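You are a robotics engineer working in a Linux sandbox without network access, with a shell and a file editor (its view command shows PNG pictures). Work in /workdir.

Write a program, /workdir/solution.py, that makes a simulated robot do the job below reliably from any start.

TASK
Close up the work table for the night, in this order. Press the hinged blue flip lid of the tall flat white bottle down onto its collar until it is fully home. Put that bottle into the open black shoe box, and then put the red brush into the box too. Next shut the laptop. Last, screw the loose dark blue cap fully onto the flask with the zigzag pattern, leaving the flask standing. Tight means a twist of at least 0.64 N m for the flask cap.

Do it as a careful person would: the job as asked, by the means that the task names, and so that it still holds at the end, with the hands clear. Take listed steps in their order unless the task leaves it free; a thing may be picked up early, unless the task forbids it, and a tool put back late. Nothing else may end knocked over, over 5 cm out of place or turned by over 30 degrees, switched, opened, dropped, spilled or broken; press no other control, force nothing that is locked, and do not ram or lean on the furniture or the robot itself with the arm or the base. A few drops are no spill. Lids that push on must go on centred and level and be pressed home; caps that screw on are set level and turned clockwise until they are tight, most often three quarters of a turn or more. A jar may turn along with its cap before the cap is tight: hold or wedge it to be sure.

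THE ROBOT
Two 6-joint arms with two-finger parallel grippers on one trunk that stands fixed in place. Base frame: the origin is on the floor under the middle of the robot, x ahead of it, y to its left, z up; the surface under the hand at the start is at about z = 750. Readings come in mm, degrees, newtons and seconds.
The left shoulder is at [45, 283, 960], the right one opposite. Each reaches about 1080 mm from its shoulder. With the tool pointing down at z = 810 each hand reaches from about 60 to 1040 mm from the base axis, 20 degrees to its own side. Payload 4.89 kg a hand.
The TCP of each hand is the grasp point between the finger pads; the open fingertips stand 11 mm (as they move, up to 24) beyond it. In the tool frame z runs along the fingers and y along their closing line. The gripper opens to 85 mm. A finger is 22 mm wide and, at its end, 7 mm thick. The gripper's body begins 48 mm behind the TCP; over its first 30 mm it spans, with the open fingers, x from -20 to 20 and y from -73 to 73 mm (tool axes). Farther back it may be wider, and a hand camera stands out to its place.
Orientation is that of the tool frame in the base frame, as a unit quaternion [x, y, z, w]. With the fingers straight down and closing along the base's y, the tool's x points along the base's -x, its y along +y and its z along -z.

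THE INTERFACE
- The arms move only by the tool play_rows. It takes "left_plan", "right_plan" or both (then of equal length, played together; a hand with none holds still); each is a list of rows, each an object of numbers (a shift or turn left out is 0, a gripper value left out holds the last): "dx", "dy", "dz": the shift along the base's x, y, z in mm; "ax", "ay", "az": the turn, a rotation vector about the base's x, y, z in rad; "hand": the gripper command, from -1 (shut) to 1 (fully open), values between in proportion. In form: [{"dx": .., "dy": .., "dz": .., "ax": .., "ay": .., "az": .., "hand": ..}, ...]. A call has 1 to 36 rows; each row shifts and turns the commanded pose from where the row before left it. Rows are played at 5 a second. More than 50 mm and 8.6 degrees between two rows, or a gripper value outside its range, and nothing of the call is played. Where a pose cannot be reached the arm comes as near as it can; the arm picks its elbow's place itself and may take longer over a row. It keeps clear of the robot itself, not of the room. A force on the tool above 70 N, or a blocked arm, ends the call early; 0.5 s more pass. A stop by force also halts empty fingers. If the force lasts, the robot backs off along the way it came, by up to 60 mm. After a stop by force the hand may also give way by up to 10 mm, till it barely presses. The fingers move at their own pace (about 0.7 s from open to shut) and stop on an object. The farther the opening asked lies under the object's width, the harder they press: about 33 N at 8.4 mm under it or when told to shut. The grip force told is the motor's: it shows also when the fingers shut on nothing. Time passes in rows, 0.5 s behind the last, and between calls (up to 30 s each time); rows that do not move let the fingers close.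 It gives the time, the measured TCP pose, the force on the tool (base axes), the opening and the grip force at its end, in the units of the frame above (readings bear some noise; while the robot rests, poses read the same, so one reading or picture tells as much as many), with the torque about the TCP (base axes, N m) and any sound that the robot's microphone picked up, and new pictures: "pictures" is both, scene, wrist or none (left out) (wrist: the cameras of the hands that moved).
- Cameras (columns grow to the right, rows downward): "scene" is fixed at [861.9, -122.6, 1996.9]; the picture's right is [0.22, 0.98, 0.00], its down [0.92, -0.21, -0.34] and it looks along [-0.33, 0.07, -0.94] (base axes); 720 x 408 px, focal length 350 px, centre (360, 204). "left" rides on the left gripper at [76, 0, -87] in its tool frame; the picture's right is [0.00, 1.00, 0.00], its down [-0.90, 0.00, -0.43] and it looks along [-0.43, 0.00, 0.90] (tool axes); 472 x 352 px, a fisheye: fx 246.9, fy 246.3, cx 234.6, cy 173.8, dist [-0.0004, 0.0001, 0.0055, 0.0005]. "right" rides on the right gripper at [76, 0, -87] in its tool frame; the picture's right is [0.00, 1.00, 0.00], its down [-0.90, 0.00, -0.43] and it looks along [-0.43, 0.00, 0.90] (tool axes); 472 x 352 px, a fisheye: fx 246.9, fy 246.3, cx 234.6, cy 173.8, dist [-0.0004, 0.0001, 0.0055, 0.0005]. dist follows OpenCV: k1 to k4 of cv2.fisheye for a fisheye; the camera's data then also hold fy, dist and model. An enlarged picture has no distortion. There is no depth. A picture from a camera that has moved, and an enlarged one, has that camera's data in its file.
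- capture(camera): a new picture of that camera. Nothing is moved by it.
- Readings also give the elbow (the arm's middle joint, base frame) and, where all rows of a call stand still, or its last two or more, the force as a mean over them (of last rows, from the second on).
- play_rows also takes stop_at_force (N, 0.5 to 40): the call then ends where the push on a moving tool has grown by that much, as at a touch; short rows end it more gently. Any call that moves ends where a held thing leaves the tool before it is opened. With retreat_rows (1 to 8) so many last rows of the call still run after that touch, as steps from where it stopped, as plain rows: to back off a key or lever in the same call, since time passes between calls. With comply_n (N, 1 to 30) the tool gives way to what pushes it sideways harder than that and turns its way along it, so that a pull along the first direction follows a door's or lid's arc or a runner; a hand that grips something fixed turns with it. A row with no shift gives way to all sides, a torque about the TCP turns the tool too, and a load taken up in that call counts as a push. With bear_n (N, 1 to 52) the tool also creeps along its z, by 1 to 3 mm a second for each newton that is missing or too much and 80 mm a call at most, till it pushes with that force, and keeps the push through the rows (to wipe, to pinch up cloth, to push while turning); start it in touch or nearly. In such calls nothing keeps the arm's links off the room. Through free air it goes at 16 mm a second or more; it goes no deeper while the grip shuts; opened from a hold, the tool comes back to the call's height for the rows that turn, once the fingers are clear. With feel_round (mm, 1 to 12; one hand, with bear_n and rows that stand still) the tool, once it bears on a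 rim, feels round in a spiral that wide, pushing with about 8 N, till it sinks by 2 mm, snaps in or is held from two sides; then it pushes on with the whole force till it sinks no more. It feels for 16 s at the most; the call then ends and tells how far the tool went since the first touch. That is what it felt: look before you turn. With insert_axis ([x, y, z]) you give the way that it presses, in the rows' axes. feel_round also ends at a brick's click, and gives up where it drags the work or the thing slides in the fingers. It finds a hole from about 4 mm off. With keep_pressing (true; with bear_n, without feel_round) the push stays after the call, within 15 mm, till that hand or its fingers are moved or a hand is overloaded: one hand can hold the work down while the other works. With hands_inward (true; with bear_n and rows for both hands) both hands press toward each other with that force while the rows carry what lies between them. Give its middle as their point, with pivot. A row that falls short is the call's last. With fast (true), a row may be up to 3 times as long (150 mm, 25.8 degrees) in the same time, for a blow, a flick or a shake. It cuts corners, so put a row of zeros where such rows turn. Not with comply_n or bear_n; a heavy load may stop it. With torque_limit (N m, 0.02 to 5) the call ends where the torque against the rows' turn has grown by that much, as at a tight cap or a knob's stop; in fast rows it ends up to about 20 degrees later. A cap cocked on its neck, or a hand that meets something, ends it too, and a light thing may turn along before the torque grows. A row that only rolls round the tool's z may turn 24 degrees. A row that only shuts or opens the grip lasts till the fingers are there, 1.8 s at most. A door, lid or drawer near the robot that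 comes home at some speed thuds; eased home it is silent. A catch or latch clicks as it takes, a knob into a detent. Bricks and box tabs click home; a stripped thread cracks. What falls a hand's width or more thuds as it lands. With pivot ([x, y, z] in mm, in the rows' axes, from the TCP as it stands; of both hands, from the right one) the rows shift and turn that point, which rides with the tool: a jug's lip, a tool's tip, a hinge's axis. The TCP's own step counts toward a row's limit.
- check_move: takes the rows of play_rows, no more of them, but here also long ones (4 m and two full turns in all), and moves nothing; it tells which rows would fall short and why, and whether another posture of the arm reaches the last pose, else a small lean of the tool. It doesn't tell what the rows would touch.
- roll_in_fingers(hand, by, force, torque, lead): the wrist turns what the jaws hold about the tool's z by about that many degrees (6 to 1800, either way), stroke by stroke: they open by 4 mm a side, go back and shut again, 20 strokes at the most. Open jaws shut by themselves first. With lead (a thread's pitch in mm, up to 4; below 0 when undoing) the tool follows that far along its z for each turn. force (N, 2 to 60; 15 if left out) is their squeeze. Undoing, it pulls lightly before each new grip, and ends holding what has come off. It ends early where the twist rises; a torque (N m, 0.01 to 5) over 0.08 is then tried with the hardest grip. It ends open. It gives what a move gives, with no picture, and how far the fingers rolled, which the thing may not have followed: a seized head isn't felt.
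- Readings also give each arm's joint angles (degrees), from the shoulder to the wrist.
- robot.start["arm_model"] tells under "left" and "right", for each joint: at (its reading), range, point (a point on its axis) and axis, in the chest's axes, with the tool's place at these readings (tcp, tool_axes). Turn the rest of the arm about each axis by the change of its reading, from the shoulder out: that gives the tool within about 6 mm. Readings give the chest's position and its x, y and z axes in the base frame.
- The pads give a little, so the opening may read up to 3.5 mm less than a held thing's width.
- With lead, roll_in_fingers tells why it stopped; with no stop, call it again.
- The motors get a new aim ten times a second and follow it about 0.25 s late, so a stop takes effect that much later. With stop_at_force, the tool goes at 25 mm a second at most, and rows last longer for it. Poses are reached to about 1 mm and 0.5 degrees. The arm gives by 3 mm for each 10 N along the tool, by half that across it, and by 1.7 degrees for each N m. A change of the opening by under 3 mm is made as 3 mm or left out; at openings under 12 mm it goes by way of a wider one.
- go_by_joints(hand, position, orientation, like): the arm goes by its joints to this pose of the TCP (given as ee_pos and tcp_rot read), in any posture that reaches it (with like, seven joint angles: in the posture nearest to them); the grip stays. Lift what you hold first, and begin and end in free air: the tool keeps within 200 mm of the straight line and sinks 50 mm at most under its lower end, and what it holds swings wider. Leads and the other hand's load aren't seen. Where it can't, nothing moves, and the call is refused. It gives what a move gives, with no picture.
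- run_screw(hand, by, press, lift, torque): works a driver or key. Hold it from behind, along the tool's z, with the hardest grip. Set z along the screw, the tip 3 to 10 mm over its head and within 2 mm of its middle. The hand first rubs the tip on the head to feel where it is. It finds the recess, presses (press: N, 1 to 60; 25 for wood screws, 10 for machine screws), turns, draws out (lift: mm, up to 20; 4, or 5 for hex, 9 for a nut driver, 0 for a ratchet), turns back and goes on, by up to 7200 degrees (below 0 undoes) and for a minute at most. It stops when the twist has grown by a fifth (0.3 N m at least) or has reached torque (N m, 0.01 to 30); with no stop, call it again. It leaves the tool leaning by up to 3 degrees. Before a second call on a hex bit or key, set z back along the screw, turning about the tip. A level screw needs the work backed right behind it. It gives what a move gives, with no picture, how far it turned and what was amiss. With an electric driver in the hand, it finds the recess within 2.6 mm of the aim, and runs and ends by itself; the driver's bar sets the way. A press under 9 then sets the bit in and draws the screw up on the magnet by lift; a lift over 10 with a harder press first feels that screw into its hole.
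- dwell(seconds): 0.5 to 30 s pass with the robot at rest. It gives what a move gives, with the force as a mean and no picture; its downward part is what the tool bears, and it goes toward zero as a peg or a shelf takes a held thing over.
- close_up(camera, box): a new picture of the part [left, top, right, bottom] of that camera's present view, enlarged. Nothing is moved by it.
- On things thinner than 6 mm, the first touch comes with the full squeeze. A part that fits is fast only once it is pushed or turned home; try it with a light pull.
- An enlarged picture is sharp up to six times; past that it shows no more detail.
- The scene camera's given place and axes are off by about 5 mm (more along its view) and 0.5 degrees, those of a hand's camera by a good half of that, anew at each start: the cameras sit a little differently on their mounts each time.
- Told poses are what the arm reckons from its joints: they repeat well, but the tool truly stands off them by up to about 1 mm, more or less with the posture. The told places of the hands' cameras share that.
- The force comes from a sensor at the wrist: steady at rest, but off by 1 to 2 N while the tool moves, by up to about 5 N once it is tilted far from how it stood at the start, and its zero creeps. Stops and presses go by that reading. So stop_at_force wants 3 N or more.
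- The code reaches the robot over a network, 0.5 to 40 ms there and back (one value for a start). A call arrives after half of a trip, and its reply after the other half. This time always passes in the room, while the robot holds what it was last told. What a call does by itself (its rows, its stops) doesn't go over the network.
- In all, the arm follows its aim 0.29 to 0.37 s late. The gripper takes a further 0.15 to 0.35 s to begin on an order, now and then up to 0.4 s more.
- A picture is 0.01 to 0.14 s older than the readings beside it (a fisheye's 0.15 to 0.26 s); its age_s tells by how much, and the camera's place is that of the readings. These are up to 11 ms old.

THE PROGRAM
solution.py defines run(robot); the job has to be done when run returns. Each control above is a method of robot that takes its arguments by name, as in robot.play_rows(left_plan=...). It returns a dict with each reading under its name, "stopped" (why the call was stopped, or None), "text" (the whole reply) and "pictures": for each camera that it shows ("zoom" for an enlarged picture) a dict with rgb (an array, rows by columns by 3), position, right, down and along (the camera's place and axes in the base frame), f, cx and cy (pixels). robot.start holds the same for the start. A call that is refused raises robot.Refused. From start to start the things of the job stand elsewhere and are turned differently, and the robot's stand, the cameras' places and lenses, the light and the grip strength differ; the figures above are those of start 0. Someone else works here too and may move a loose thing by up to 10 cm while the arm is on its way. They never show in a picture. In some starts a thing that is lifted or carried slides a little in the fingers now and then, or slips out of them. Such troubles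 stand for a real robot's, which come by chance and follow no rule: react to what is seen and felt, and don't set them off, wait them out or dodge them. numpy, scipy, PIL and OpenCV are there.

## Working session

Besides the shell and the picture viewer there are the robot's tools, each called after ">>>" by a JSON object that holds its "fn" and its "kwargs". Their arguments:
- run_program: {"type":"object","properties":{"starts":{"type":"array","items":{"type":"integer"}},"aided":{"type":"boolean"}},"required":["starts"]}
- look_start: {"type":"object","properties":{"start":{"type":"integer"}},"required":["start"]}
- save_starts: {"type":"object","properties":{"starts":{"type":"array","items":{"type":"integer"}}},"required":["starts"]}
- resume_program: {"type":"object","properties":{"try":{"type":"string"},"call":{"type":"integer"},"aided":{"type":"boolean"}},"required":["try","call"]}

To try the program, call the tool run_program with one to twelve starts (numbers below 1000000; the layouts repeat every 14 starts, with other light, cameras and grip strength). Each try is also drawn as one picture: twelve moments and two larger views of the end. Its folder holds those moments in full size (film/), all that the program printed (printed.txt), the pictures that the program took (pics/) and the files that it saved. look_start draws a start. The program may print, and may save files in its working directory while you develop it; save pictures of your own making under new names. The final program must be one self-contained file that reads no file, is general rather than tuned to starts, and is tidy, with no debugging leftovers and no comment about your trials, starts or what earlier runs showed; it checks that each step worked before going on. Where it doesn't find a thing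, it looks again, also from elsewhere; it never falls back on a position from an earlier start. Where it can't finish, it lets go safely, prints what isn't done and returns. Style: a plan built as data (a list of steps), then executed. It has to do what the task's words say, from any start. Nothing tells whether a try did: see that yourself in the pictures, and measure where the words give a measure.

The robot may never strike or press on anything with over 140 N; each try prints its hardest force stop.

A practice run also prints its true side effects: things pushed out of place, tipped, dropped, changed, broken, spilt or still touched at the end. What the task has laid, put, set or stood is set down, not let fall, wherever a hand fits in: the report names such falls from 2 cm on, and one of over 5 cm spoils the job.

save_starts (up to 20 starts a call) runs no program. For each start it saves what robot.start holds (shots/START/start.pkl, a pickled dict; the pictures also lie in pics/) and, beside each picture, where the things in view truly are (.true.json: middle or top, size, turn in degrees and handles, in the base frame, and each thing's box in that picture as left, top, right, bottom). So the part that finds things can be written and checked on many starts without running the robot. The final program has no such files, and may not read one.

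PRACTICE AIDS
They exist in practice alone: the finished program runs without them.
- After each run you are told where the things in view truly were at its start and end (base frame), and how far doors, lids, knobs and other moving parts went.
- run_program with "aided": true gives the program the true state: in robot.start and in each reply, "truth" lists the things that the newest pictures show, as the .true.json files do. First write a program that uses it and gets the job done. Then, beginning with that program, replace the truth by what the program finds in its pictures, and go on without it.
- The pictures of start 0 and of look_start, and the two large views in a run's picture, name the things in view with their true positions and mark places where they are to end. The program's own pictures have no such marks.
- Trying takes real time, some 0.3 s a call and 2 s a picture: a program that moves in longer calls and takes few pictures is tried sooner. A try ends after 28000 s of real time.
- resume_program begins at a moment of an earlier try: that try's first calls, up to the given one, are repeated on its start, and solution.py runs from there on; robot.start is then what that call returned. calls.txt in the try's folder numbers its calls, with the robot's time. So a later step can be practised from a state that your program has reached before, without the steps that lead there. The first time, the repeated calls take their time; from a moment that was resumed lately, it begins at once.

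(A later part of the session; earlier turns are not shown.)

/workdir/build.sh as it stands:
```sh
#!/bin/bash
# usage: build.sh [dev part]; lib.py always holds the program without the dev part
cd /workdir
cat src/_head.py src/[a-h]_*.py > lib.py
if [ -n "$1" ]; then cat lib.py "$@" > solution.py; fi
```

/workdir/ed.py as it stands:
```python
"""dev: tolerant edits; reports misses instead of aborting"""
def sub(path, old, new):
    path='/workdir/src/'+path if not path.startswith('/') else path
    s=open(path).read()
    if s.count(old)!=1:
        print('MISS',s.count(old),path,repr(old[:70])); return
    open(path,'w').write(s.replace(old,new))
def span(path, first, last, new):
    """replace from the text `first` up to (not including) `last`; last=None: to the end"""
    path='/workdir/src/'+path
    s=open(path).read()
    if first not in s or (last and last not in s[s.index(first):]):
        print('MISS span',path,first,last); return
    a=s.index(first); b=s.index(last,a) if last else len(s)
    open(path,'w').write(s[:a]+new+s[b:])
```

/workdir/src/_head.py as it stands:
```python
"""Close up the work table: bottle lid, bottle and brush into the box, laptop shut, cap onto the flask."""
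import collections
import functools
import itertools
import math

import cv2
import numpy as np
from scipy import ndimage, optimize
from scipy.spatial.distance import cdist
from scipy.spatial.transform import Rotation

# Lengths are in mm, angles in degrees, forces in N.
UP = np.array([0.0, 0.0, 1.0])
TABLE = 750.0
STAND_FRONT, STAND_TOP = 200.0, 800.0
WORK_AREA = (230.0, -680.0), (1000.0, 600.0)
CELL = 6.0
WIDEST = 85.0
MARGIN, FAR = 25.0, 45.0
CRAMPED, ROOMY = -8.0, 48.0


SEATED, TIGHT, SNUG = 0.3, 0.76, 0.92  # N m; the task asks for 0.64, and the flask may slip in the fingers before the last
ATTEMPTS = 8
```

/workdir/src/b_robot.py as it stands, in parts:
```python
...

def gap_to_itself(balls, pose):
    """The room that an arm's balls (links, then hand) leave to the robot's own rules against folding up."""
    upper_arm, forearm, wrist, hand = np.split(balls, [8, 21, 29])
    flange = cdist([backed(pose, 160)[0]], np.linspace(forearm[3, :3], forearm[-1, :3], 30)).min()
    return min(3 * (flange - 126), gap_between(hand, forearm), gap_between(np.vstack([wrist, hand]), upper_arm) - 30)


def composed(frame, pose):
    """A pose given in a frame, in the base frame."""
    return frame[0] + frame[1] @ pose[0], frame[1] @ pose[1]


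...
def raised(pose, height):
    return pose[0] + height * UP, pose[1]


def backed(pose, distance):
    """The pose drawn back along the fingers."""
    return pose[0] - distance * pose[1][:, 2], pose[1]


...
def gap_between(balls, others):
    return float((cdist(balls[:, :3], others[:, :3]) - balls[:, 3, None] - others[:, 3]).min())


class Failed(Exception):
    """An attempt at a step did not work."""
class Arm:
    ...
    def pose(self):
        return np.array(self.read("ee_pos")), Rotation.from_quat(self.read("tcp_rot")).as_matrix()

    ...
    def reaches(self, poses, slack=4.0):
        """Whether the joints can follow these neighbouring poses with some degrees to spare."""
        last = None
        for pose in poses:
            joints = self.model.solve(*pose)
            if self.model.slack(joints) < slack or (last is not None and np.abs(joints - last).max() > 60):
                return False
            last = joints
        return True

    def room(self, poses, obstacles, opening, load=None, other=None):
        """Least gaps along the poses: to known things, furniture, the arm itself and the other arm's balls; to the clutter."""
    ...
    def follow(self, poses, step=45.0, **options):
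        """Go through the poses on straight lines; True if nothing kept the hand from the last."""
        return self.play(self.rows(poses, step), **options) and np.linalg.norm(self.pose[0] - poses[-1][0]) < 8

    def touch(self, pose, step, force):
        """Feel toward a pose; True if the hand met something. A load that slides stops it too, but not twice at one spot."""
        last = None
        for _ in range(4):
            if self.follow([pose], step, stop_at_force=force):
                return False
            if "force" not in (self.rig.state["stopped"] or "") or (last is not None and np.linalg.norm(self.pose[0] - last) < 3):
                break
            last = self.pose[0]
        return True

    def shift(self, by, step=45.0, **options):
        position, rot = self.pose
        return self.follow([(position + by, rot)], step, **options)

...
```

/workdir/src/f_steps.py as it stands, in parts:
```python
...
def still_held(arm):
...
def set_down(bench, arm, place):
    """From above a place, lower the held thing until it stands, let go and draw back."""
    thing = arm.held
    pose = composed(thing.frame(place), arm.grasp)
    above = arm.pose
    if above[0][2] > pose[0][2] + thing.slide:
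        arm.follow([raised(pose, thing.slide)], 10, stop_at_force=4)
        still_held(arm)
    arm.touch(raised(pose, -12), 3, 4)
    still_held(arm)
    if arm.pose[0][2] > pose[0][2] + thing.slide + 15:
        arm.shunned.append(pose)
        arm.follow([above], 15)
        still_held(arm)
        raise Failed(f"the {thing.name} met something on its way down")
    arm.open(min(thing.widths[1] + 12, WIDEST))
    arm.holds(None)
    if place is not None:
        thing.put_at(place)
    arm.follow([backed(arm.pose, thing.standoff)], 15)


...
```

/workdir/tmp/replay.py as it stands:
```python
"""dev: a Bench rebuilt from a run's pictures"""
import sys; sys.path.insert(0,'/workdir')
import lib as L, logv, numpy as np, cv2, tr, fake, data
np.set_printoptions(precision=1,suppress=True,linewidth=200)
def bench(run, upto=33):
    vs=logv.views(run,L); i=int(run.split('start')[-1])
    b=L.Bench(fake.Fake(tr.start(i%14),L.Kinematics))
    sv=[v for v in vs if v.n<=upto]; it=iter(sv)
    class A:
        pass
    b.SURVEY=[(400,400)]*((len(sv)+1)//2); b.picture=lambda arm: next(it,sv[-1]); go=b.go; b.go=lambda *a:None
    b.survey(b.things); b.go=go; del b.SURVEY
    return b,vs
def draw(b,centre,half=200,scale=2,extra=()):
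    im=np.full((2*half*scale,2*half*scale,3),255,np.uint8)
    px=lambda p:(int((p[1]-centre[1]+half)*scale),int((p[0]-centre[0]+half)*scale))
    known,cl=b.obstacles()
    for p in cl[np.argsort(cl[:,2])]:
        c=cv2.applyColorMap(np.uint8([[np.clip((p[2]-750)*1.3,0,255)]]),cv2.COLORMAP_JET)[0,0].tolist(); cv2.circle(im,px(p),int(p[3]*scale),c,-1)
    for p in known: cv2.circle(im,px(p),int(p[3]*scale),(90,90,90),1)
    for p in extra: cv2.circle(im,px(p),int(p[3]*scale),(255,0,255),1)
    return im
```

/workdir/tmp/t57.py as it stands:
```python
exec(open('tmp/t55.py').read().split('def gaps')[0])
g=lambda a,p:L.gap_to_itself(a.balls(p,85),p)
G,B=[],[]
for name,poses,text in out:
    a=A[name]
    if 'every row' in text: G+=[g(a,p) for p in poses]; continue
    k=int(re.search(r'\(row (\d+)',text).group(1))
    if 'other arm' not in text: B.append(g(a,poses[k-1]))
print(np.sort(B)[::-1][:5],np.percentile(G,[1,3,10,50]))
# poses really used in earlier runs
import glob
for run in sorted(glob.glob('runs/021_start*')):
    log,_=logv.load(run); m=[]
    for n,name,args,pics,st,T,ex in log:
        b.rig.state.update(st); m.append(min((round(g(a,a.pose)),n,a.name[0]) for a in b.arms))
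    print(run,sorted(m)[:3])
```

```bash
cd /workdir; python3 - <<'E'
from ed import *
sub('b_robot.py','def composed(frame, pose):','''def gap_to_itself(balls, pose):
    """The room that an arm's balls (links, then hand) leave to the robot's own rules against folding up."""
    upper_arm, forearm, wrist, hand = np.split(balls, [8, 21, 29])
    flange = cdist([backed(pose, 160)[0]], np.linspace(forearm[3, :3], forearm[-1, :3], 30)).min()
    return min(3 * (flange - 126), gap_between(hand, forearm), gap_between(np.vstack([wrist, hand]), upper_arm) - 30)


def composed(frame, pose):''')
E
./build.sh; python3 tmp/t57.py; cat tmp/t55.py | head -40; nproc
```

```text
[-2.6 -5.6 -6.4 -6.9 -7.7] [ 2.1 15.7 44.4 78. ]
runs/021_start0 [(18, 103, 'l'), (69, 210, 'l'), (69, 229, 'l')]
runs/021_start1 [(59, 250, 'l'), (61, 253, 'l'), (63, 256, 'l')]
runs/021_start2 [(48, 85, 'r'), (50, 88, 'r'), (54, 91, 'r')]
runs/021_start3 [(26, 254, 'l'), (32, 257, 'l'), (40, 260, 'l')]
runs/021_start4 [(-13, 333, 'l'), (-13, 337, 'l'), (-13, 341, 'l')]
runs/021_start5 [(23, 101, 'l'), (69, 206, 'l'), (69, 224, 'l')]
runs/021_start6 [(31, 101, 'l'), (33, 98, 'l'), (34, 95, 'l')]
runs/021_start8 [(69, 243, 'l'), (69, 262, 'l'), (76, 143, 'l')]
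import sys; sys.path.insert(0,"/workdir/tmp")
from replay import *
import pickle,re
out,ch=pickle.load(open('runs/038_start0/probe.pkl','rb'))
b=L.Bench(fake.Fake(tr.start(0),L.Kinematics)); A={a.name:a for a in b.arms}
def gaps(a,p):
    j=a.model.solve(*p); ab=L.arm_balls(a.model.links(j)); h=L.placed(L.gripper_balls(85),p)
    up,fore,w=ab[:8],ab[11:21],ab[21:]
    near=h[L.gripper_balls(85)[:,2]>-160]
    return j,[L.gap_between(near,fore),L.gap_between(h,fore[:-1]),L.gap_between(w[4:],fore[:-2]),L.gap_between(np.vstack([h,w]),up),L.gap_between(np.vstack([h,w,fore]),a.other.parked)]
good=[]
for name,poses,text in out:
    a=A[name]
    if 'every row' in text: good+= [[*gaps(a,p)[0],*gaps(a,p)[1]] for p in poses[-8:]]; continue
    k=int(re.search(r'\(row (\d+)',text).group(1))
    j,g=gaps(a,poses[min(k,len(poses))-1]); print(name[0],k,len(poses),poses[min(k,len(poses))-1][0].round(0),j.round(0),np.round(g),re.search(r'\(row \d+: (.*?) degrees',text).group(1)[14:])
good=np.array(good); print('good min',good.min(0)); print('1%',np.percentile(good,1,axis=0)); print('5%',np.percentile(good,5,axis=0)); print('max',good.max(0))
p=(np.array([472.8, 191.9, 917.3]), np.array([[-0.37651917, -0.68029809,  0.62883052],[-0.3539766 ,  0.73292545,  0.58096545],[-0.85611558, -0.00384666, -0.51677009]])); print(gaps(A['left'],p))
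2
```

```bash
cd /workdir; python3 - <<'E'
from ed import *
span('b_robot.py','    def touch(self, pose, step, force):','        return True\n\n    def shift' if False else '    def shift(self, by, step=45.0, **options):','''    def touch(self, pose, step, force):
        """Feel toward a pose; True if the hand met something. A load that slides stops it too, but not twice at one spot."""
        last = None
        for _ in range(4):
            self.follow([pose], step, stop_at_force=force)
            if "force" not in (self.rig.state["stopped"] or ""):
                return False
            if last is not None and np.linalg.norm(self.pose[0] - last) < 3:
                break
            last = self.pose[0]
        return True

    def shift(self, by, step=45.0, **options):''')
sub('f_steps.py','''    arm.touch(raised(pose, -12), 3, 4)
    still_held(arm)
    if arm.pose[0][2] > pose[0][2] + thing.slide + 15:''','''    stands = arm.touch(raised(pose, -12), 3, 4)
    still_held(arm)
    if arm.pose[0][2] > pose[0][2] + (thing.slide + 15 if stands else 0):''')
sub('f_steps.py','''raise Failed(f"the {thing.name} met something on its way down")''','''raise Failed(f"the {thing.name} could not be lowered all the way")''')
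E
cat ed.py; sed -n '/def touch/,/def settle/p' src/b_robot.py; grep -h "stopped\|\[call" runs/021_start0/dev.txt | cut -c1-170 | head -20
```

```text
"""dev: tolerant edits; reports misses instead of aborting"""
def sub(path, old, new):
    path='/workdir/src/'+path if not path.startswith('/') else path
    s=open(path).read()
    if s.count(old)!=1:
        print('MISS',s.count(old),path,repr(old[:70])); return
    open(path,'w').write(s.replace(old,new))
def span(path, first, last, new):
    """replace from the text `first` up to (not including) `last`; last=None: to the end"""
    path='/workdir/src/'+path
    s=open(path).read()
    if first not in s or (last and last not in s[s.index(first):]):
        print('MISS span',path,first,last); return
    a=s.index(first); b=s.index(last,a) if last else len(s)
    open(path,'w').write(s[:a]+new+s[b:])
    def touch(self, pose, step, force):
        """Feel toward a pose; True if the hand met something. A load that slides stops it too, but not twice at one spot."""
        last = None
        for _ in range(4):
            self.follow([pose], step, stop_at_force=force)
            if "force" not in (self.rig.state["stopped"] or ""):
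                return False
            if last is not None and np.linalg.norm(self.pose[0] - last) < 3:
                break
            last = self.pose[0]
        return True

    def shift(self, by, step=45.0, **options):    def shift(self, by, step=45.0, **options):
        position, rot = self.pose
        return self.follow([(position + by, rot)], step, **options)

    def settle(self, pose, tolerance=0.6):
      [call 52 t=98.6] stopped in row 7 (right hand): the force on the tool changed by as much as was asked; the commanded pose now l ['heard: click']
      [call 105 t=199.1] stopped in row 23 (left hand): the force on the tool changed by as much as was asked; the commanded pose now l 
      [call 154 t=281.9] stopped in row 12 (left hand): the force on the tool changed by as much as was asked; the commanded pose now l 
      [call 189 t=359.3] stopped in row 11 (left hand): the force on the tool changed by as much as was asked; the commanded pose now l 
      [call 218 t=420.9] stopped in row 12 (left hand): the force on the tool changed by as much as was asked; the commanded pose now l 
      [call 267 t=503.4] stopped in row 9 (right hand): the force on the tool changed by as much as was asked; the commanded pose now l 
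      [call 319 t=582.2] stopped in row 18 (right hand): the force on the tool changed by as much as was asked; the commanded pose now  
      [call 346 t=689.4] stopped in row 11 (right hand): the force on the tool changed by as much as was asked; the commanded pose now  
      [call 385 t=755.1] stopped in row 12 (right hand): the force on the tool changed by as much as was asked; the commanded pose now  
      [call 438 t=841.5] stopped in row 14 (right hand): the force on the tool changed by as much as was asked; the commanded pose now  
      [call 444 t=866.5] stopped in row 22 (right hand): the torque grew by the amount asked; the commanded pose is now the measured on 
      [call 450 t=884.0] stopped in row 23 (right hand): the torque grew by the amount asked; the commanded pose is now the measured on 
```

```bash
cd /workdir; python3 - <<'E'
from ed import *
sub('b_robot.py','    def shift(self, by, step=45.0, **options):    def shift(','    def shift(')
E
./build.sh src/dev.py; python3 -c "import solution"
```

```text
(no output)
```

>>> {"fn": "run_program", "kwargs": {"starts": [42,43,44,45,46,47,48,49], "aided": true}}

```text
start 42: the program ran to its end; ended at 604 s after 294 calls; force stops 0; side effects: none; picture: runs/039_start42/film.png
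truly, at the start (base frame, mm): cream cleaner flip lid middle [360.0, 52.0, 974.0], turned to 110.0 degrees (shut 0.0, open 150.0); cream cleaner middle [385.0, 35.0, 853.0], turned 56.0 degrees; shoe box middle [456.0, 375.0, 808.0], turned -173.0 degrees; red sole brush middle [726.0, 9.0, 770.0], turned 78.0 degrees; laptop lid middle [778.0, 268.0, 866.0], turned to 111.0 degrees (shut 0.0, open 111.0); zigzag-patterned flask middle [522.0, -465.0, 850.0], turned 49.0 degrees; foam cleaner pump middle [696.0, 77.0, 908.0], slid to -0.0 (shut 0.0, open 13.0); pump collar middle [700.0, 79.0, 823.0], turned -60.0 degrees; foam cleaner bottle middle [700.0, 79.0, 812.0], turned -60.0 degrees
truly, at the end (base frame, mm): cream cleaner flip lid middle [355.0, 363.0, 964.0], turned to -0.0 degrees (shut 0.0, open 150.0); cream cleaner middle [355.0, 363.0, 857.0], turned -79.0 degrees; shoe box middle [456.0, 375.0, 808.0], turned -173.0 degrees; red sole brush middle [786.0, -34.0, 770.0], turned 78.0 degrees; laptop lid middle [778.0, 268.0, 866.0], turned to 111.0 degrees (shut 0.0, open 111.0); zigzag-patterned flask middle [522.0, -465.0, 850.0], turned 49.0 degrees
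truly, parts that move: cream cleaner flip lid turns from 0 (shut) to 150 (open) degrees: 110 at the start, -0 to 110 on the way, -0 at the end; laptop lid turns from 0 (shut) to 111 (open) degrees: 111 at the start, 111 to 111 on the way, 111 at the end; foam cleaner pump slides from 0 (shut) to 13 (open) mm: -0 at the start, -0 to -0 on the way, -0 at the end; laptop grave key slides from 0 (shut) to 2 (open) mm: -0 at the start, -0 to -0 on the way, -0 at the end; laptop tab key slides from 0 (shut) to 2 (open) mm: -0 at the start, -0 to -0 on the way, -0 at the end; laptop caps key slides from 0 (shut) to 2 (open) mm: -0 at the start, -0 to -0 on the way, -0 at the end; laptop shift key slides from 0 (shut) to 2 (open) mm: -0 at the start, -0 to -0 on the way, -0 at the end; laptop space key slides from 0 (shut) to 2 (open) mm: -0 at the start, -0 to -0 on the way, -0 at the end
1. find the things on the table
2. press the bottle's flip lid home
  the flip lid was pressed down to +1.0 mm from home
3. put the bottle into the box
4. put the brush into the box
  the brush is no longer where it was
  there is no room to slide the brush out
  there is no room to slide the brush out
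  there is no room to slide the brush out
  there is no room to slide the brush out
  there is no room to slide the brush out
  there is no room to slide the brush out
  there is no room to slide the brush out
Not done: put the brush into the box; shut the laptop; screw the cap onto the flask

start 43: the program ran to its end; ended at 1219 s after 718 calls; force stops 0; side effects: none; picture: runs/039_start43/film.png
truly, at the start (base frame, mm): cream cleaner flip lid middle [514.0, 150.0, 974.0], turned to 110.0 degrees (shut 0.0, open 150.0); cream cleaner middle [543.0, 141.0, 853.0], turned 74.0 degrees; shoe box middle [435.0, 434.0, 808.0], turned -165.0 degrees; red sole brush middle [676.0, 9.0, 770.0], turned 78.0 degrees; laptop lid middle [728.0, 268.0, 866.0], turned to 111.0 degrees (shut 0.0, open 111.0); zigzag-patterned flask middle [453.0, -151.0, 850.0], turned 52.0 degrees; foam cleaner pump middle [646.0, 77.0, 908.0], slid to -0.0 (shut 0.0, open 13.0); pump collar middle [650.0, 79.0, 823.0], turned -60.0 degrees; steel bowl middle [687.0, -144.0, 798.0], turned 90.0 degrees; foam cleaner bottle middle [650.0, 79.0, 812.0], turned -60.0 degrees; flask cap middle [450.0, -350.0, 761.0], turned 90.0 degrees; narrow detail brush middle [682.0, -327.0, 755.0], turned 107.0 degrees
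truly, at the end (base frame, mm): cream cleaner flip lid middle [531.0, 461.0, 964.0], turned to -0.0 degrees (shut 0.0, open 150.0); cream cleaner middle [531.0, 461.0, 857.0], turned 105.0 degrees; shoe box middle [434.0, 437.0, 808.0], turned -166.0 degrees; red sole brush middle [398.0, 429.0, 774.0], turned -76.0 degrees; laptop lid middle [873.0, 228.0, 771.0], turned to -0.0 degrees (shut 0.0, open 111.0); zigzag-patterned flask middle [455.0, -152.0, 850.0], turned 51.0 degrees
truly, parts that move: cream cleaner flip lid turns from 0 (shut) to 150 (open) degrees: 110 at the start, -0 to 110 on the way, -0 at the end; laptop lid turns from 0 (shut) to 111 (open) degrees: 111 at the start, -0 to 111 on the way, -0 at the end; foam cleaner pump slides from 0 (shut) to 13 (open) mm: -0 at the start, -0 to -0 on the way, -0 at the end; tongue of the black right trainer turns from 0 (shut) to 50 (open) degrees: -0 at the start, -0 to -0 on the way, -0 at the end; tongue of the black left trainer turns from 0 (shut) to 50 (open) degrees: -0 at the start, -0 to -0 on the way, -0 at the end; laptop esc key slides from 0 (shut) to 2 (open) mm: -0 at the start, -0 to -0 on the way, -0 at the end; laptop f one key slides from 0 (shut) to 2 (open) mm: -0 at the start, -0 to -0 on the way, -0 at the end; laptop f two key slides from 0 (shut) to 2 (open) mm: -0 at the start, -0 to -0 on the way, -0 at the end
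1. find the things on the table
2. press the bottle's flip lid home
  the flip lid was pressed down to +0.5 mm from home
3. put the bottle into the box
  the left arm has no free way
  the left arm has no free way
  the left arm has no free way
4. put the brush into the box
5. shut the laptop
  the laptop's lid was pressed down to +1.1 mm from shut
6. screw the cap onto the flask
  the cap slipped out of the fingers
  the right arm was stopped on its way
  the cap slipped out of the fingers
  the cap slipped out of the fingers
  the cap slipped out of the fingers
  the cap met a twist of 0.92 N m after 351 degrees
7. take the hands clear
Done.

start 44: the program ran to its end; ended at 644 s after 335 calls; force stops 0; side effects: none; picture: runs/039_start44/film.png
truly, at the start (base frame, mm): cream cleaner flip lid middle [496.0, -111.0, 974.0], turned to 110.0 degrees (shut 0.0, open 150.0); cream cleaner middle [488.0, -140.0, 853.0], turned -15.0 degrees; shoe box middle [509.0, 306.0, 808.0], turned -146.0 degrees; red sole brush middle [676.0, 9.0, 770.0], turned 78.0 degrees; laptop lid middle [728.0, 268.0, 866.0], turned to 111.0 degrees (shut 0.0, open 111.0); zigzag-patterned flask middle [412.0, -243.0, 850.0], turned -95.0 degrees; foam cleaner pump middle [646.0, 77.0, 908.0], slid to -0.0 (shut 0.0, open 13.0); steel bowl middle [687.0, -144.0, 798.0], turned 90.0 degrees; flask cap middle [450.0, -350.0, 761.0], turned 90.0 degrees; narrow detail brush middle [682.0, -327.0, 755.0], turned 107.0 degrees; pump collar middle [650.0, 79.0, 823.0], turned -60.0 degrees; stiff nylon shoe brush middle [675.0, -408.0, 768.0], turned 99.0 degrees
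truly, at the end (base frame, mm): cream cleaner flip lid middle [427.0, 249.0, 964.0], turned to -0.0 degrees (shut 0.0, open 150.0); cream cleaner middle [427.0, 250.0, 857.0], turned -54.0 degrees; shoe box middle [509.0, 306.0, 808.0], turned -146.0 degrees; red sole brush middle [551.0, 332.0, 774.0], turned -56.0 degrees; laptop lid middle [873.0, 228.0, 771.0], turned to -0.0 degrees (shut 0.0, open 111.0); zigzag-patterned flask middle [413.0, -243.0, 850.0], turned -101.0 degrees
truly, parts that move: cream cleaner flip lid turns from 0 (shut) to 150 (open) degrees: 110 at the start, -0 to 110 on the way, -0 at the end; laptop lid turns from 0 (shut) to 111 (open) degrees: 111 at the start, -0 to 111 on the way, -0 at the end; foam cleaner pump slides from 0 (shut) to 13 (open) mm: -0 at the start, -0 to -0 on the way, -0 at the end; laptop grave key slides from 0 (shut) to 2 (open) mm: -0 at the start, -0 to -0 on the way, -0 at the end; laptop one key slides from 0 (shut) to 2 (open) mm: -0 at the start, -0 to -0 on the way, -0 at the end; laptop two key slides from 0 (shut) to 2 (open) mm: -0 at the start, -0 to -0 on the way, -0 at the end; laptop f four key slides from 0 (shut) to 2 (open) mm: -0 at the start, -0 to -0 on the way, -0 at the end; laptop three key slides from 0 (shut) to 2 (open) mm: -0 at the start, -0 to -0 on the way, -0 at the end
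1. find the things on the table
2. press the bottle's flip lid home
  the flip lid was pressed down to +0.2 mm from home
3. put the bottle into the box
4. put the brush into the box
5. shut the laptop
  the laptop's lid was pressed down to +1.6 mm from shut
6. screw the cap onto the flask
  the cap met a twist of 0.76 N m after 356 degrees
7. take the hands clear
Done.

start 45: the program ran to its end; ended at 650 s after 330 calls; force stops 0; side effects: none; picture: runs/039_start45/film.png
truly, at the start (base frame, mm): cream cleaner flip lid middle [499.0, -156.0, 974.0], turned to 110.0 degrees (shut 0.0, open 150.0); cream cleaner middle [471.0, -168.0, 853.0], turned -66.0 degrees; shoe box middle [433.0, 177.0, 808.0], turned -104.0 degrees; red sole brush middle [676.0, 9.0, 770.0], turned 78.0 degrees; laptop lid middle [728.0, 268.0, 866.0], turned to 111.0 degrees (shut 0.0, open 111.0); zigzag-patterned flask middle [345.0, -115.0, 850.0], turned -173.0 degrees; foam cleaner pump middle [646.0, 77.0, 908.0], slid to -0.0 (shut 0.0, open 13.0); pump collar middle [650.0, 79.0, 823.0], turned -60.0 degrees
truly, at the end (base frame, mm): cream cleaner flip lid middle [410.0, 82.0, 964.0], turned to -0.0 degrees (shut 0.0, open 150.0); cream cleaner middle [410.0, 82.0, 857.0], turned -15.0 degrees; shoe box middle [433.0, 177.0, 808.0], turned -105.0 degrees; red sole brush middle [444.0, 219.0, 774.0], turned -14.0 degrees; laptop lid middle [873.0, 228.0, 771.0], turned to -0.0 degrees (shut 0.0, open 111.0); zigzag-patterned flask middle [345.0, -115.0, 850.0], turned -176.0 degrees
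truly, parts that move: cream cleaner flip lid turns from 0 (shut) to 150 (open) degrees: 110 at the start, -0 to 110 on the way, -0 at the end; laptop lid turns from 0 (shut) to 111 (open) degrees: 111 at the start, -0 to 111 on the way, -0 at the end; foam cleaner pump slides from 0 (shut) to 13 (open) mm: -0 at the start, -0 to -0 on the way, -0 at the end; laptop esc key slides from 0 (shut) to 2 (open) mm: -0 at the start, -0 to -0 on the way, -0 at the end; laptop f one key slides from 0 (shut) to 2 (open) mm: -0 at the start, -0 to -0 on the way, -0 at the end; laptop f two key slides from 0 (shut) to 2 (open) mm: -0 at the start, -0 to -0 on the way, -0 at the end; laptop grave key slides from 0 (shut) to 2 (open) mm: -0 at the start, -0 to -0 on the way, -0 at the end; laptop one key slides from 0 (shut) to 2 (open) mm: -0 at the start, -0 to -0 on the way, -0 at the end
1. find the things on the table
2. press the bottle's flip lid home
  the flip lid was pressed down to +0.2 mm from home
3. put the bottle into the box
4. put the brush into the box
5. shut the laptop
  the laptop's lid was pressed down to +0.8 mm from shut
6. screw the cap onto the flask
  the cap met a twist of 0.92 N m after 354 degrees
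7. take the hands clear
Done.

start 46: the program ran to its end; ended at 608 s after 323 calls; force stops 0; side effects: none; picture: runs/039_start46/film.png
truly, at the start (base frame, mm): cream cleaner flip lid middle [431.0, 109.0, 974.0], turned to 110.0 degrees (shut 0.0, open 150.0); cream cleaner middle [431.0, 79.0, 853.0], turned -1.0 degrees; shoe box middle [429.0, 289.0, 808.0], turned 103.0 degrees; red sole brush middle [676.0, 59.0, 770.0], turned 78.0 degrees; laptop lid middle [728.0, 318.0, 866.0], turned to 111.0 degrees (shut 0.0, open 111.0); zigzag-patterned flask middle [436.0, -89.0, 850.0], turned -26.0 degrees; foam cleaner pump middle [646.0, 127.0, 908.0], slid to -0.0 (shut 0.0, open 13.0); pump collar middle [650.0, 129.0, 823.0], turned -60.0 degrees
truly, at the end (base frame, mm): cream cleaner flip lid middle [407.0, 385.0, 964.0], turned to -0.0 degrees (shut 0.0, open 150.0); cream cleaner middle [407.0, 386.0, 857.0], turned 13.0 degrees; shoe box middle [429.0, 289.0, 808.0], turned 103.0 degrees; red sole brush middle [440.0, 240.0, 774.0], turned -167.0 degrees; laptop lid middle [873.0, 278.0, 771.0], turned to -0.0 degrees (shut 0.0, open 111.0); zigzag-patterned flask middle [436.0, -90.0, 850.0], turned -29.0 degrees
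truly, parts that move: cream cleaner flip lid turns from 0 (shut) to 150 (open) degrees: 110 at the start, -0 to 110 on the way, -0 at the end; laptop lid turns from 0 (shut) to 111 (open) degrees: 111 at the start, -0 to 111 on the way, -0 at the end; foam cleaner pump slides from 0 (shut) to 13 (open) mm: -0 at the start, -0 to -0 on the way, -0 at the end; tongue of the black right trainer turns from 0 (shut) to 50 (open) degrees: -0 at the start, -0 to -0 on the way, -0 at the end; tongue of the black left trainer turns from 0 (shut) to 50 (open) degrees: -0 at the start, -0 to -0 on the way, -0 at the end; laptop esc key slides from 0 (shut) to 2 (open) mm: -0 at the start, -0 to -0 on the way, -0 at the end; laptop f one key slides from 0 (shut) to 2 (open) mm: -0 at the start, -0 to -0 on the way, -0 at the end; laptop grave key slides from 0 (shut) to 2 (open) mm: -0 at the start, -0 to -0 on the way, -0 at the end
1. find the things on the table
2. press the bottle's flip lid home
  the flip lid was pressed down to +0.8 mm from home
3. put the bottle into the box
4. put the brush into the box
5. shut the laptop
  the laptop's lid was pressed down to +2.7 mm from shut
6. screw the cap onto the flask
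  the cap met a twist of 0.92 N m after 353 degrees
7. take the hands clear
Done.

start 47: the program ran to its end; ended at 595 s after 327 calls; force stops 0; side effects: none; picture: runs/039_start47/film.png
truly, at the start (base frame, mm): cream cleaner flip lid middle [389.0, -5.0, 974.0], turned to 110.0 degrees (shut 0.0, open 150.0); cream cleaner middle [415.0, 11.0, 853.0], turned 121.0 degrees; shoe box middle [397.0, 332.0, 808.0], turned -172.0 degrees; red sole brush middle [676.0, 9.0, 770.0], turned 78.0 degrees; laptop lid middle [728.0, 268.0, 866.0], turned to 111.0 degrees (shut 0.0, open 111.0); zigzag-patterned flask middle [376.0, -235.0, 850.0], turned -119.0 degrees; foam cleaner pump middle [646.0, 77.0, 908.0], slid to -0.0 (shut 0.0, open 13.0); pump collar middle [650.0, 79.0, 823.0], turned -60.0 degrees; foam cleaner bottle middle [650.0, 79.0, 812.0], turned -60.0 degrees; flask cap middle [450.0, -350.0, 761.0], turned 90.0 degrees; steel bowl middle [687.0, -144.0, 798.0], turned 90.0 degrees
truly, at the end (base frame, mm): cream cleaner flip lid middle [297.0, 319.0, 964.0], turned to -0.0 degrees (shut 0.0, open 150.0); cream cleaner middle [297.0, 319.0, 857.0], turned 99.0 degrees; shoe box middle [397.0, 332.0, 808.0], turned -172.0 degrees; red sole brush middle [438.0, 338.0, 774.0], turned -82.0 degrees; laptop lid middle [873.0, 228.0, 771.0], turned to -0.0 degrees (shut 0.0, open 111.0); zigzag-patterned flask middle [377.0, -235.0, 850.0], turned -122.0 degrees
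truly, parts that move: cream cleaner flip lid turns from 0 (shut) to 150 (open) degrees: 110 at the start, -0 to 110 on the way, -0 at the end; laptop lid turns from 0 (shut) to 111 (open) degrees: 111 at the start, -0 to 111 on the way, -0 at the end; foam cleaner pump slides from 0 (shut) to 13 (open) mm: -0 at the start, -0 to -0 on the way, -0 at the end; laptop esc key slides from 0 (shut) to 2 (open) mm: -0 at the start, -0 to -0 on the way, -0 at the end; laptop f one key slides from 0 (shut) to 2 (open) mm: -0 at the start, -0 to -0 on the way, -0 at the end; laptop f two key slides from 0 (shut) to 2 (open) mm: -0 at the start, -0 to -0 on the way, -0 at the end; laptop grave key slides from 0 (shut) to 2 (open) mm: -0 at the start, -0 to -0 on the way, -0 at the end; laptop one key slides from 0 (shut) to 2 (open) mm: -0 at the start, -0 to -0 on the way, -0 at the end
1. find the things on the table
2. press the bottle's flip lid home
  the flip lid was pressed down to -0.1 mm from home
3. put the bottle into the box
4. put the brush into the box
5. shut the laptop
  the laptop's lid was pressed down to +1.2 mm from shut
6. screw the cap onto the flask
  the cap met a twist of 0.76 N m after 354 degrees
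7. take the hands clear
Done.

start 48: the program ran to its end; ended at 681 s after 332 calls; force stops 0; side effects: none; picture: runs/039_start48/film.png
truly, at the start (base frame, mm): cream cleaner flip lid middle [504.0, -11.0, 974.0], turned to 110.0 degrees (shut 0.0, open 150.0); cream cleaner middle [534.0, -11.0, 853.0], turned 90.0 degrees; shoe box middle [596.0, 355.0, 808.0], turned 90.0 degrees; red sole brush middle [676.0, -41.0, 770.0], turned 78.0 degrees; laptop lid middle [728.0, 218.0, 866.0], turned to 111.0 degrees (shut 0.0, open 111.0); zigzag-patterned flask middle [392.0, -107.0, 850.0], turned -31.0 degrees; foam cleaner pump middle [646.0, 27.0, 908.0], slid to -0.0 (shut 0.0, open 13.0); pump collar middle [650.0, 29.0, 823.0], turned -60.0 degrees; steel bowl middle [687.0, -194.0, 798.0], turned 90.0 degrees; foam cleaner bottle middle [650.0, 29.0, 812.0], turned -60.0 degrees
truly, at the end (base frame, mm): cream cleaner flip lid middle [600.0, 456.0, 964.0], turned to -0.0 degrees (shut 0.0, open 150.0); cream cleaner middle [600.0, 456.0, 857.0], turned 177.0 degrees; shoe box middle [596.0, 355.0, 808.0], turned 90.0 degrees; red sole brush middle [596.0, 306.0, 774.0], turned 180.0 degrees; laptop lid middle [873.0, 178.0, 771.0], turned to -0.0 degrees (shut 0.0, open 111.0); zigzag-patterned flask middle [392.0, -107.0, 850.0], turned -32.0 degrees
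truly, parts that move: cream cleaner flip lid turns from 0 (shut) to 150 (open) degrees: 110 at the start, -0 to 110 on the way, -0 at the end; laptop lid turns from 0 (shut) to 111 (open) degrees: 111 at the start, -0 to 111 on the way, -0 at the end; foam cleaner pump slides from 0 (shut) to 13 (open) mm: -0 at the start, -0 to -0 on the way, -0 at the end; tongue of the black right trainer turns from 0 (shut) to 50 (open) degrees: -0 at the start, -0 to -0 on the way, -0 at the end; laptop grave key slides from 0 (shut) to 2 (open) mm: -0 at the start, -0 to -0 on the way, -0 at the end; laptop ctrl key slides from 0 (shut) to 2 (open) mm: -0 at the start, -0 to -0 on the way, -0 at the end; laptop tab key slides from 0 (shut) to 2 (open) mm: -0 at the start, -0 to -0 on the way, -0 at the end; tongue of the black left trainer turns from 0 (shut) to 50 (open) degrees: -0 at the start, -0 to -0 on the way, -0 at the end
1. find the things on the table
2. press the bottle's flip lid home
  the flip lid was pressed down to +0.5 mm from home
3. put the bottle into the box
4. put the brush into the box
5. shut the laptop
  the laptop's lid was pressed down to +2.0 mm from shut
6. screw the cap onto the flask
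  the cap met a twist of 0.92 N m after 352 degrees
7. take the hands clear
Done.

start 49: the program ran to its end; ended at 622 s after 340 calls; force stops 0; side effects: none; picture: runs/039_start49/film.png
truly, at the start (base frame, mm): cream cleaner flip lid middle [309.0, 92.0, 974.0], turned to 110.0 degrees (shut 0.0, open 150.0); cream cleaner middle [339.0, 94.0, 853.0], turned 93.0 degrees; shoe box middle [398.0, 338.0, 808.0], turned -44.0 degrees; red sole brush middle [676.0, 9.0, 770.0], turned 78.0 degrees; laptop lid middle [728.0, 268.0, 866.0], turned to 111.0 degrees (shut 0.0, open 111.0); zigzag-patterned flask middle [470.0, -91.0, 850.0], turned -54.0 degrees; foam cleaner pump middle [646.0, 77.0, 908.0], slid to -0.0 (shut 0.0, open 13.0)
truly, at the end (base frame, mm): cream cleaner flip lid middle [326.0, 407.0, 964.0], turned to -0.0 degrees (shut 0.0, open 150.0); cream cleaner middle [326.0, 407.0, 857.0], turned -135.0 degrees; shoe box middle [398.0, 338.0, 808.0], turned -44.0 degrees; red sole brush middle [429.0, 311.0, 774.0], turned -134.0 degrees; laptop lid middle [873.0, 228.0, 771.0], turned to -0.0 degrees (shut 0.0, open 111.0); zigzag-patterned flask middle [470.0, -90.0, 850.0], turned -64.0 degrees
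truly, parts that move: cream cleaner flip lid turns from 0 (shut) to 150 (open) degrees: 110 at the start, -0 to 110 on the way, -0 at the end; laptop lid turns from 0 (shut) to 111 (open) degrees: 111 at the start, -0 to 111 on the way, -0 at the end; foam cleaner pump slides from 0 (shut) to 13 (open) mm: -0 at the start, -0 to -0 on the way, -0 at the end; tongue of the black right trainer turns from 0 (shut) to 50 (open) degrees: -0 at the start, -0 to -0 on the way, -0 at the end; tongue of the black left trainer turns from 0 (shut) to 50 (open) degrees: -0 at the start, -0 to -0 on the way, -0 at the end; laptop esc key slides from 0 (shut) to 2 (open) mm: -0 at the start, -0 to -0 on the way, -0 at the end; laptop f one key slides from 0 (shut) to 2 (open) mm: -0 at the start, -0 to -0 on the way, -0 at the end; laptop f two key slides from 0 (shut) to 2 (open) mm: -0 at the start, -0 to -0 on the way, -0 at the end
1. find the things on the table
2. press the bottle's flip lid home
  the flip lid was pressed down to +0.5 mm from home
3. put the bottle into the box
4. put the brush into the box
5. shut the laptop
  the laptop's lid was pressed down to +2.1 mm from shut
6. screw the cap onto the flask
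  the cap met a twist of 0.76 N m after 358 degrees
7. take the hands clear
Done.
```

```bash
cd /workdir; cat tmp/dv.sh; W=200 tmp/dv.sh 039_start42 4 5 | head -50; echo ------; W=220 tmp/dv.sh 039_start43 3 4 | head -70
```

```text
#!/bin/bash
# dv.sh RUN_START FROM TO : filtered dev log
sed -n "/^${2:-1}\./,/^${3:-9}\./p" /workdir/runs/$1/dev.txt | grep -v "force on the tool changed" | sed 's/the commanded pose.*one//; s/ M \[[^]]*\]//; s/^ *//' | cut -c1-${W:-160}
4. put the brush into the box
[find 126] box 3v True q0.73 [455. 375.   6.] err [-1.1 -0.4 -0.6]
[find 135] brush 3v True q0.83 [726.   8. 169.] err [ 0.5 -0.6  1.3]
[best] take the brush: -7 of 12/12 ['left'] [-22]
[truth 140] red sole brush [726.0, 9.0, 770.0] -> [786.0, -34.0, 770.0] yaw 78.0->78.0 tilt 0
[still 142] brush False q0.80
[find 142] brush 1v True q0.90 [776. -38. 166.] err [-10.2  -3.8  -1.5]
the brush is no longer where it was
[find 153] box 3v True q0.73 [454. 375.   7.] err [-1.5 -0.2 -0.2]
[find 185] brush 10v True q0.45 [783. -34. 168.] err [-2.9  0.2  0.4]
[find 191] brush 2v True q0.87 [788. -35. 169.] err [ 1.7 -1.1  0.5]
[best] slide the brush out: -inf of 0/432 ['left'] []
there is no room to slide the brush out
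[find 201] box 3v True q0.72 [454. 374.   7.] err [-2.2 -0.9 -0.3]
[find 208] brush 2v True q0.87 [788. -36. 168.] err [ 1.7 -1.7 -0.2]
[best] slide the brush out: -inf of 0/432 ['left'] []
there is no room to slide the brush out
[find 218] box 3v True q0.72 [455. 375.   7.] err [-1.  -0.4 -0.3]
[find 225] brush 2v True q0.86 [788. -35. 168.] err [ 1.7 -1.1  0.1]
[best] slide the brush out: -inf of 0/432 ['left'] []
there is no room to slide the brush out
[find 235] box 3v True q0.73 [454. 374.   7.] err [-1.7 -0.6 -0.3]
[find 242] brush 2v True q0.87 [788. -35. 168.] err [ 1.7 -1.4  0.4]
[best] slide the brush out: -inf of 0/432 ['left'] []
there is no room to slide the brush out
[find 252] box 3v True q0.73 [454. 374.   6.] err [-1.6 -0.7 -0.8]
[find 259] brush 2v True q0.90 [788. -35. 169.] err [ 2.3 -1.3  0.6]
[best] slide the brush out: -inf of 0/432 ['left'] []
there is no room to slide the brush out
[find 269] box 3v True q0.72 [454. 375.   6.] err [-1.9 -0.4 -0.5]
[find 276] brush 2v True q0.89 [788. -35. 168.] err [ 1.8 -1.3  0.3]
[best] slide the brush out: -inf of 0/432 ['left'] []
there is no room to slide the brush out
[find 286] box 3v True q0.73 [454. 374.   6.] err [-1.5 -0.5 -0.5]
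[find 293] brush 2v True q0.87 [787. -35. 168.] err [ 1.4 -1.2  0.1]
[best] slide the brush out: -inf of 0/432 ['left'] []
there is no room to slide the brush out
Not done: put the brush into the box; shut the laptop; screw the cap onto the flask
cpu 86
------
3. put the bottle into the box
[find 72] box 3v True q0.94 [434. 435.  15.] err [-1.1  1.2  0.3]
[find 81] bottle 3v True q0.83 [543. 141. 343.   0.] err [-0.   0.2 -0.6  0. ]
[best] put the bottle into the box: 58 of 9/13 ['left'] [45]
[hold 98 t=178.8] bottle tcp [545. 147. 896.] w 45.4 g 30.7 F [1.6, -1.2, -5.8] in hand [-20.  -0.  28.] tilt 0
[hold 99 t=179.9] bottle tcp [545. 147. 923.] w 45.4 g 30.6 F [2.0, -1.0, -6.6] in hand [-19.  -0.  28.] tilt 0
[best] put the bottle into the box: 54 of 4/8 [] []
the left arm has no free way
[best] lay the bottle down: 120 of 56/95 [] []
[hold 100 t=185.3] bottle tcp [531. 136. 922.] w 45.4 g 30.9 F [2.1, -1.1, -6.4] in hand [-19.  -0.  28.] tilt 0
[hold 101 t=186.2] bottle tcp [531. 136. 930.] w 45.4 g 30.6 F [1.5, -1.2, -6.9] in hand [-20.  -0.  28.] tilt 0
[hold 102 t=190.1] bottle tcp [532. 136. 886.] w 45.4 g 30.3 F [1.6, -1.0, -6.3] in hand [-19.  -1.  28.] tilt 0
[hold 103 t=191.1] bottle tcp [532. 136. 886.] w 45.4 g 31.0 F [1.8, -0.9, -6.4] in hand [-20.  -1.  28.] tilt 0
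[hold 104 t=192.5] bottle tcp [532. 135. 887.] w 64.1 g 0.0 F [1.5, -1.1, 0.8] in hand [-20.  -1.  28.] tilt 0
[find 115] box 3v True q0.94 [435. 436.  15.] err [-0.4  1.8 -0.3]
[find 124] bottle 3v True q0.83 [531. 130. 343.   0.] err [-0.4  0.1 -0.6  0. ]
[best] put the bottle into the box: 59 of 8/12 ['left'] [45]
[hold 141 t=245.6] bottle tcp [533. 136. 896.] w 45.4 g 30.4 F [1.5, -1.1, -5.7] in hand [-20.  -0.  28.] tilt 1
[hold 142 t=246.5] bottle tcp [532. 137. 908.] w 45.4 g 29.8 F [1.7, -0.9, -6.2] in hand [-20.  -1.  28.] tilt 0
[best] put the bottle into the box: 54 of 4/8 [] []
[hold 143 t=247.4] bottle tcp [538. 152. 908.] w 45.4 g 30.0 F [1.6, -1.2, -6.4] in hand [-26.  -0.  32.] tilt 0
the left arm has no free way
[best] lay the bottle down: 120 of 59/97 [] []
[hold 144 t=253.4] bottle tcp [501. 136. 909.] w 45.4 g 29.5 F [1.5, -1.3, -6.4] in hand [-25.  -0.  32.] tilt 0
[hold 145 t=254.2] bottle tcp [502. 136. 928.] w 45.4 g 29.3 F [1.5, -1.3, -6.4] in hand [-24.  -1.  31.] tilt 0
[hold 146 t=257.6] bottle tcp [502. 135. 893.] w 45.4 g 29.6 F [1.5, -1.0, -5.8] in hand [-25.  -0.  31.] tilt 0
[hold 147 t=258.6] bottle tcp [502. 136. 893.] w 45.4 g 29.3 F [1.5, -1.4, -6.2] in hand [-25.  -1.  31.] tilt 0
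[hold 148 t=260.0] bottle tcp [501. 136. 893.] w 64.1 g 0.0 F [1.9, -1.6, 0.5] in hand [-25.  -0.  32.] tilt 0
[find 159] box 3v True q0.95 [434. 435.  15.] err [-1.   0.9 -0. ]
[find 168] bottle 3v True q0.83 [501. 131. 343.   0.] err [ 0.6  0.3 -1.6  0. ]
[best] put the bottle into the box: 61 of 9/11 ['left'] [45]
[hold 185 t=312.5] bottle tcp [503. 137. 894.] w 45.4 g 30.8 F [1.7, -1.5, -6.3] in hand [-21.  -0.  30.] tilt 0
[hold 186 t=313.3] bottle tcp [502. 137. 910.] w 45.4 g 29.6 F [2.0, -0.9, -5.8] in hand [-21.  -0.  30.] tilt 0
[best] put the bottle into the box: 54 of 4/8 [] []
[hold 187 t=315.4] bottle tcp [536. 243. 910.] w 45.4 g 30.4 F [0.4, -1.0, -7.5] in hand [-22.   0.  30.] tilt 0
the left arm has no free way
[best] lay the bottle down: 121 of 54/97 [] []
[hold 188 t=321.8] bottle tcp [502. 136. 910.] w 45.4 g 31.1 F [1.6, -1.0, -6.5] in hand [-21.  -0.  31.] tilt 0
[hold 189 t=322.6] bottle tcp [501. 136. 929.] w 45.4 g 30.9 F [1.8, -1.0, -6.5] in hand [-22.  -0.  30.] tilt 0
[hold 190 t=326.3] bottle tcp [502. 135. 890.] w 45.4 g 29.7 F [2.0, -0.9, -5.8] in hand [-21.  -0.  30.] tilt 0
[hold 191 t=327.2] bottle tcp [502. 135. 890.] w 45.4 g 30.8 F [1.8, -1.0, -5.8] in hand [-21.  -0.  30.] tilt 0
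[hold 192 t=328.4] bottle tcp [502. 135. 890.] w 64.1 g 0.0 F [1.7, -0.9, 0.9] in hand [-22.  -1.  30.] tilt 0
[find 203] box 3v True q0.94 [434. 435.  15.] err [-0.8  1.2 -0.2]
[find 212] bottle 3v True q0.84 [501. 129. 343.   0.] err [-0.2  0.3 -0.6  0. ]
[best] put the bottle into the box: 61 of 8/10 ['left'] [45]
[hold 229 t=380.9] bottle tcp [503. 136. 896.] w 45.4 g 30.6 F [1.4, -1.3, -6.1] in hand [-19.  -1.  29.] tilt 0
[hold 230 t=381.7] bottle tcp [502. 135. 908.] w 45.4 g 31.4 F [1.7, -1.4, -6.2] in hand [-18.  -1.  28.] tilt 0
[best] put the bottle into the box: 54 of 4/8 [] []
[hold 231 t=383.8] bottle tcp [538. 246. 908.] w 45.4 g 30.6 F [1.7, -1.0, -6.3] in hand [-19.   0.  28.] tilt 0
[hold 232 t=389.3] bottle tcp [ 529.  467. 1034.] w 45.4 g 30.4 F [1.5, -0.7, -5.8] in hand [-19.   0.  28.] tilt 0
[hold 233 t=393.6] bottle tcp [530. 467. 942.] w 45.4 g 30.8 F [1.9, -0.8, -5.3] in hand [-22.  -1.  31.] tilt 0
[hold 234 t=397.7] bottle tcp [529. 466. 895.] w 45.4 g 30.5 F [1.9, -0.3, -5.8] in hand [-22.  -0.  31.] tilt 0
[hold 235 t=398.6] bottle tcp [530. 466. 895.] w 45.4 g 30.6 F [1.7, -0.9, -6.0] in hand [-22.  -1.  31.] tilt 0
[hold 236 t=400.4] bottle tcp [530. 466. 895.] w 64.1 g 0.2 F [2.0, -0.9, 0.9] in hand [-22.   0.  31.] tilt 0
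[find 247] bottle 3v True q0.88 [531. 460.  15.   0.] err [-0.1  0.2 -1.2  0. ]
4. put the brush into the box
```

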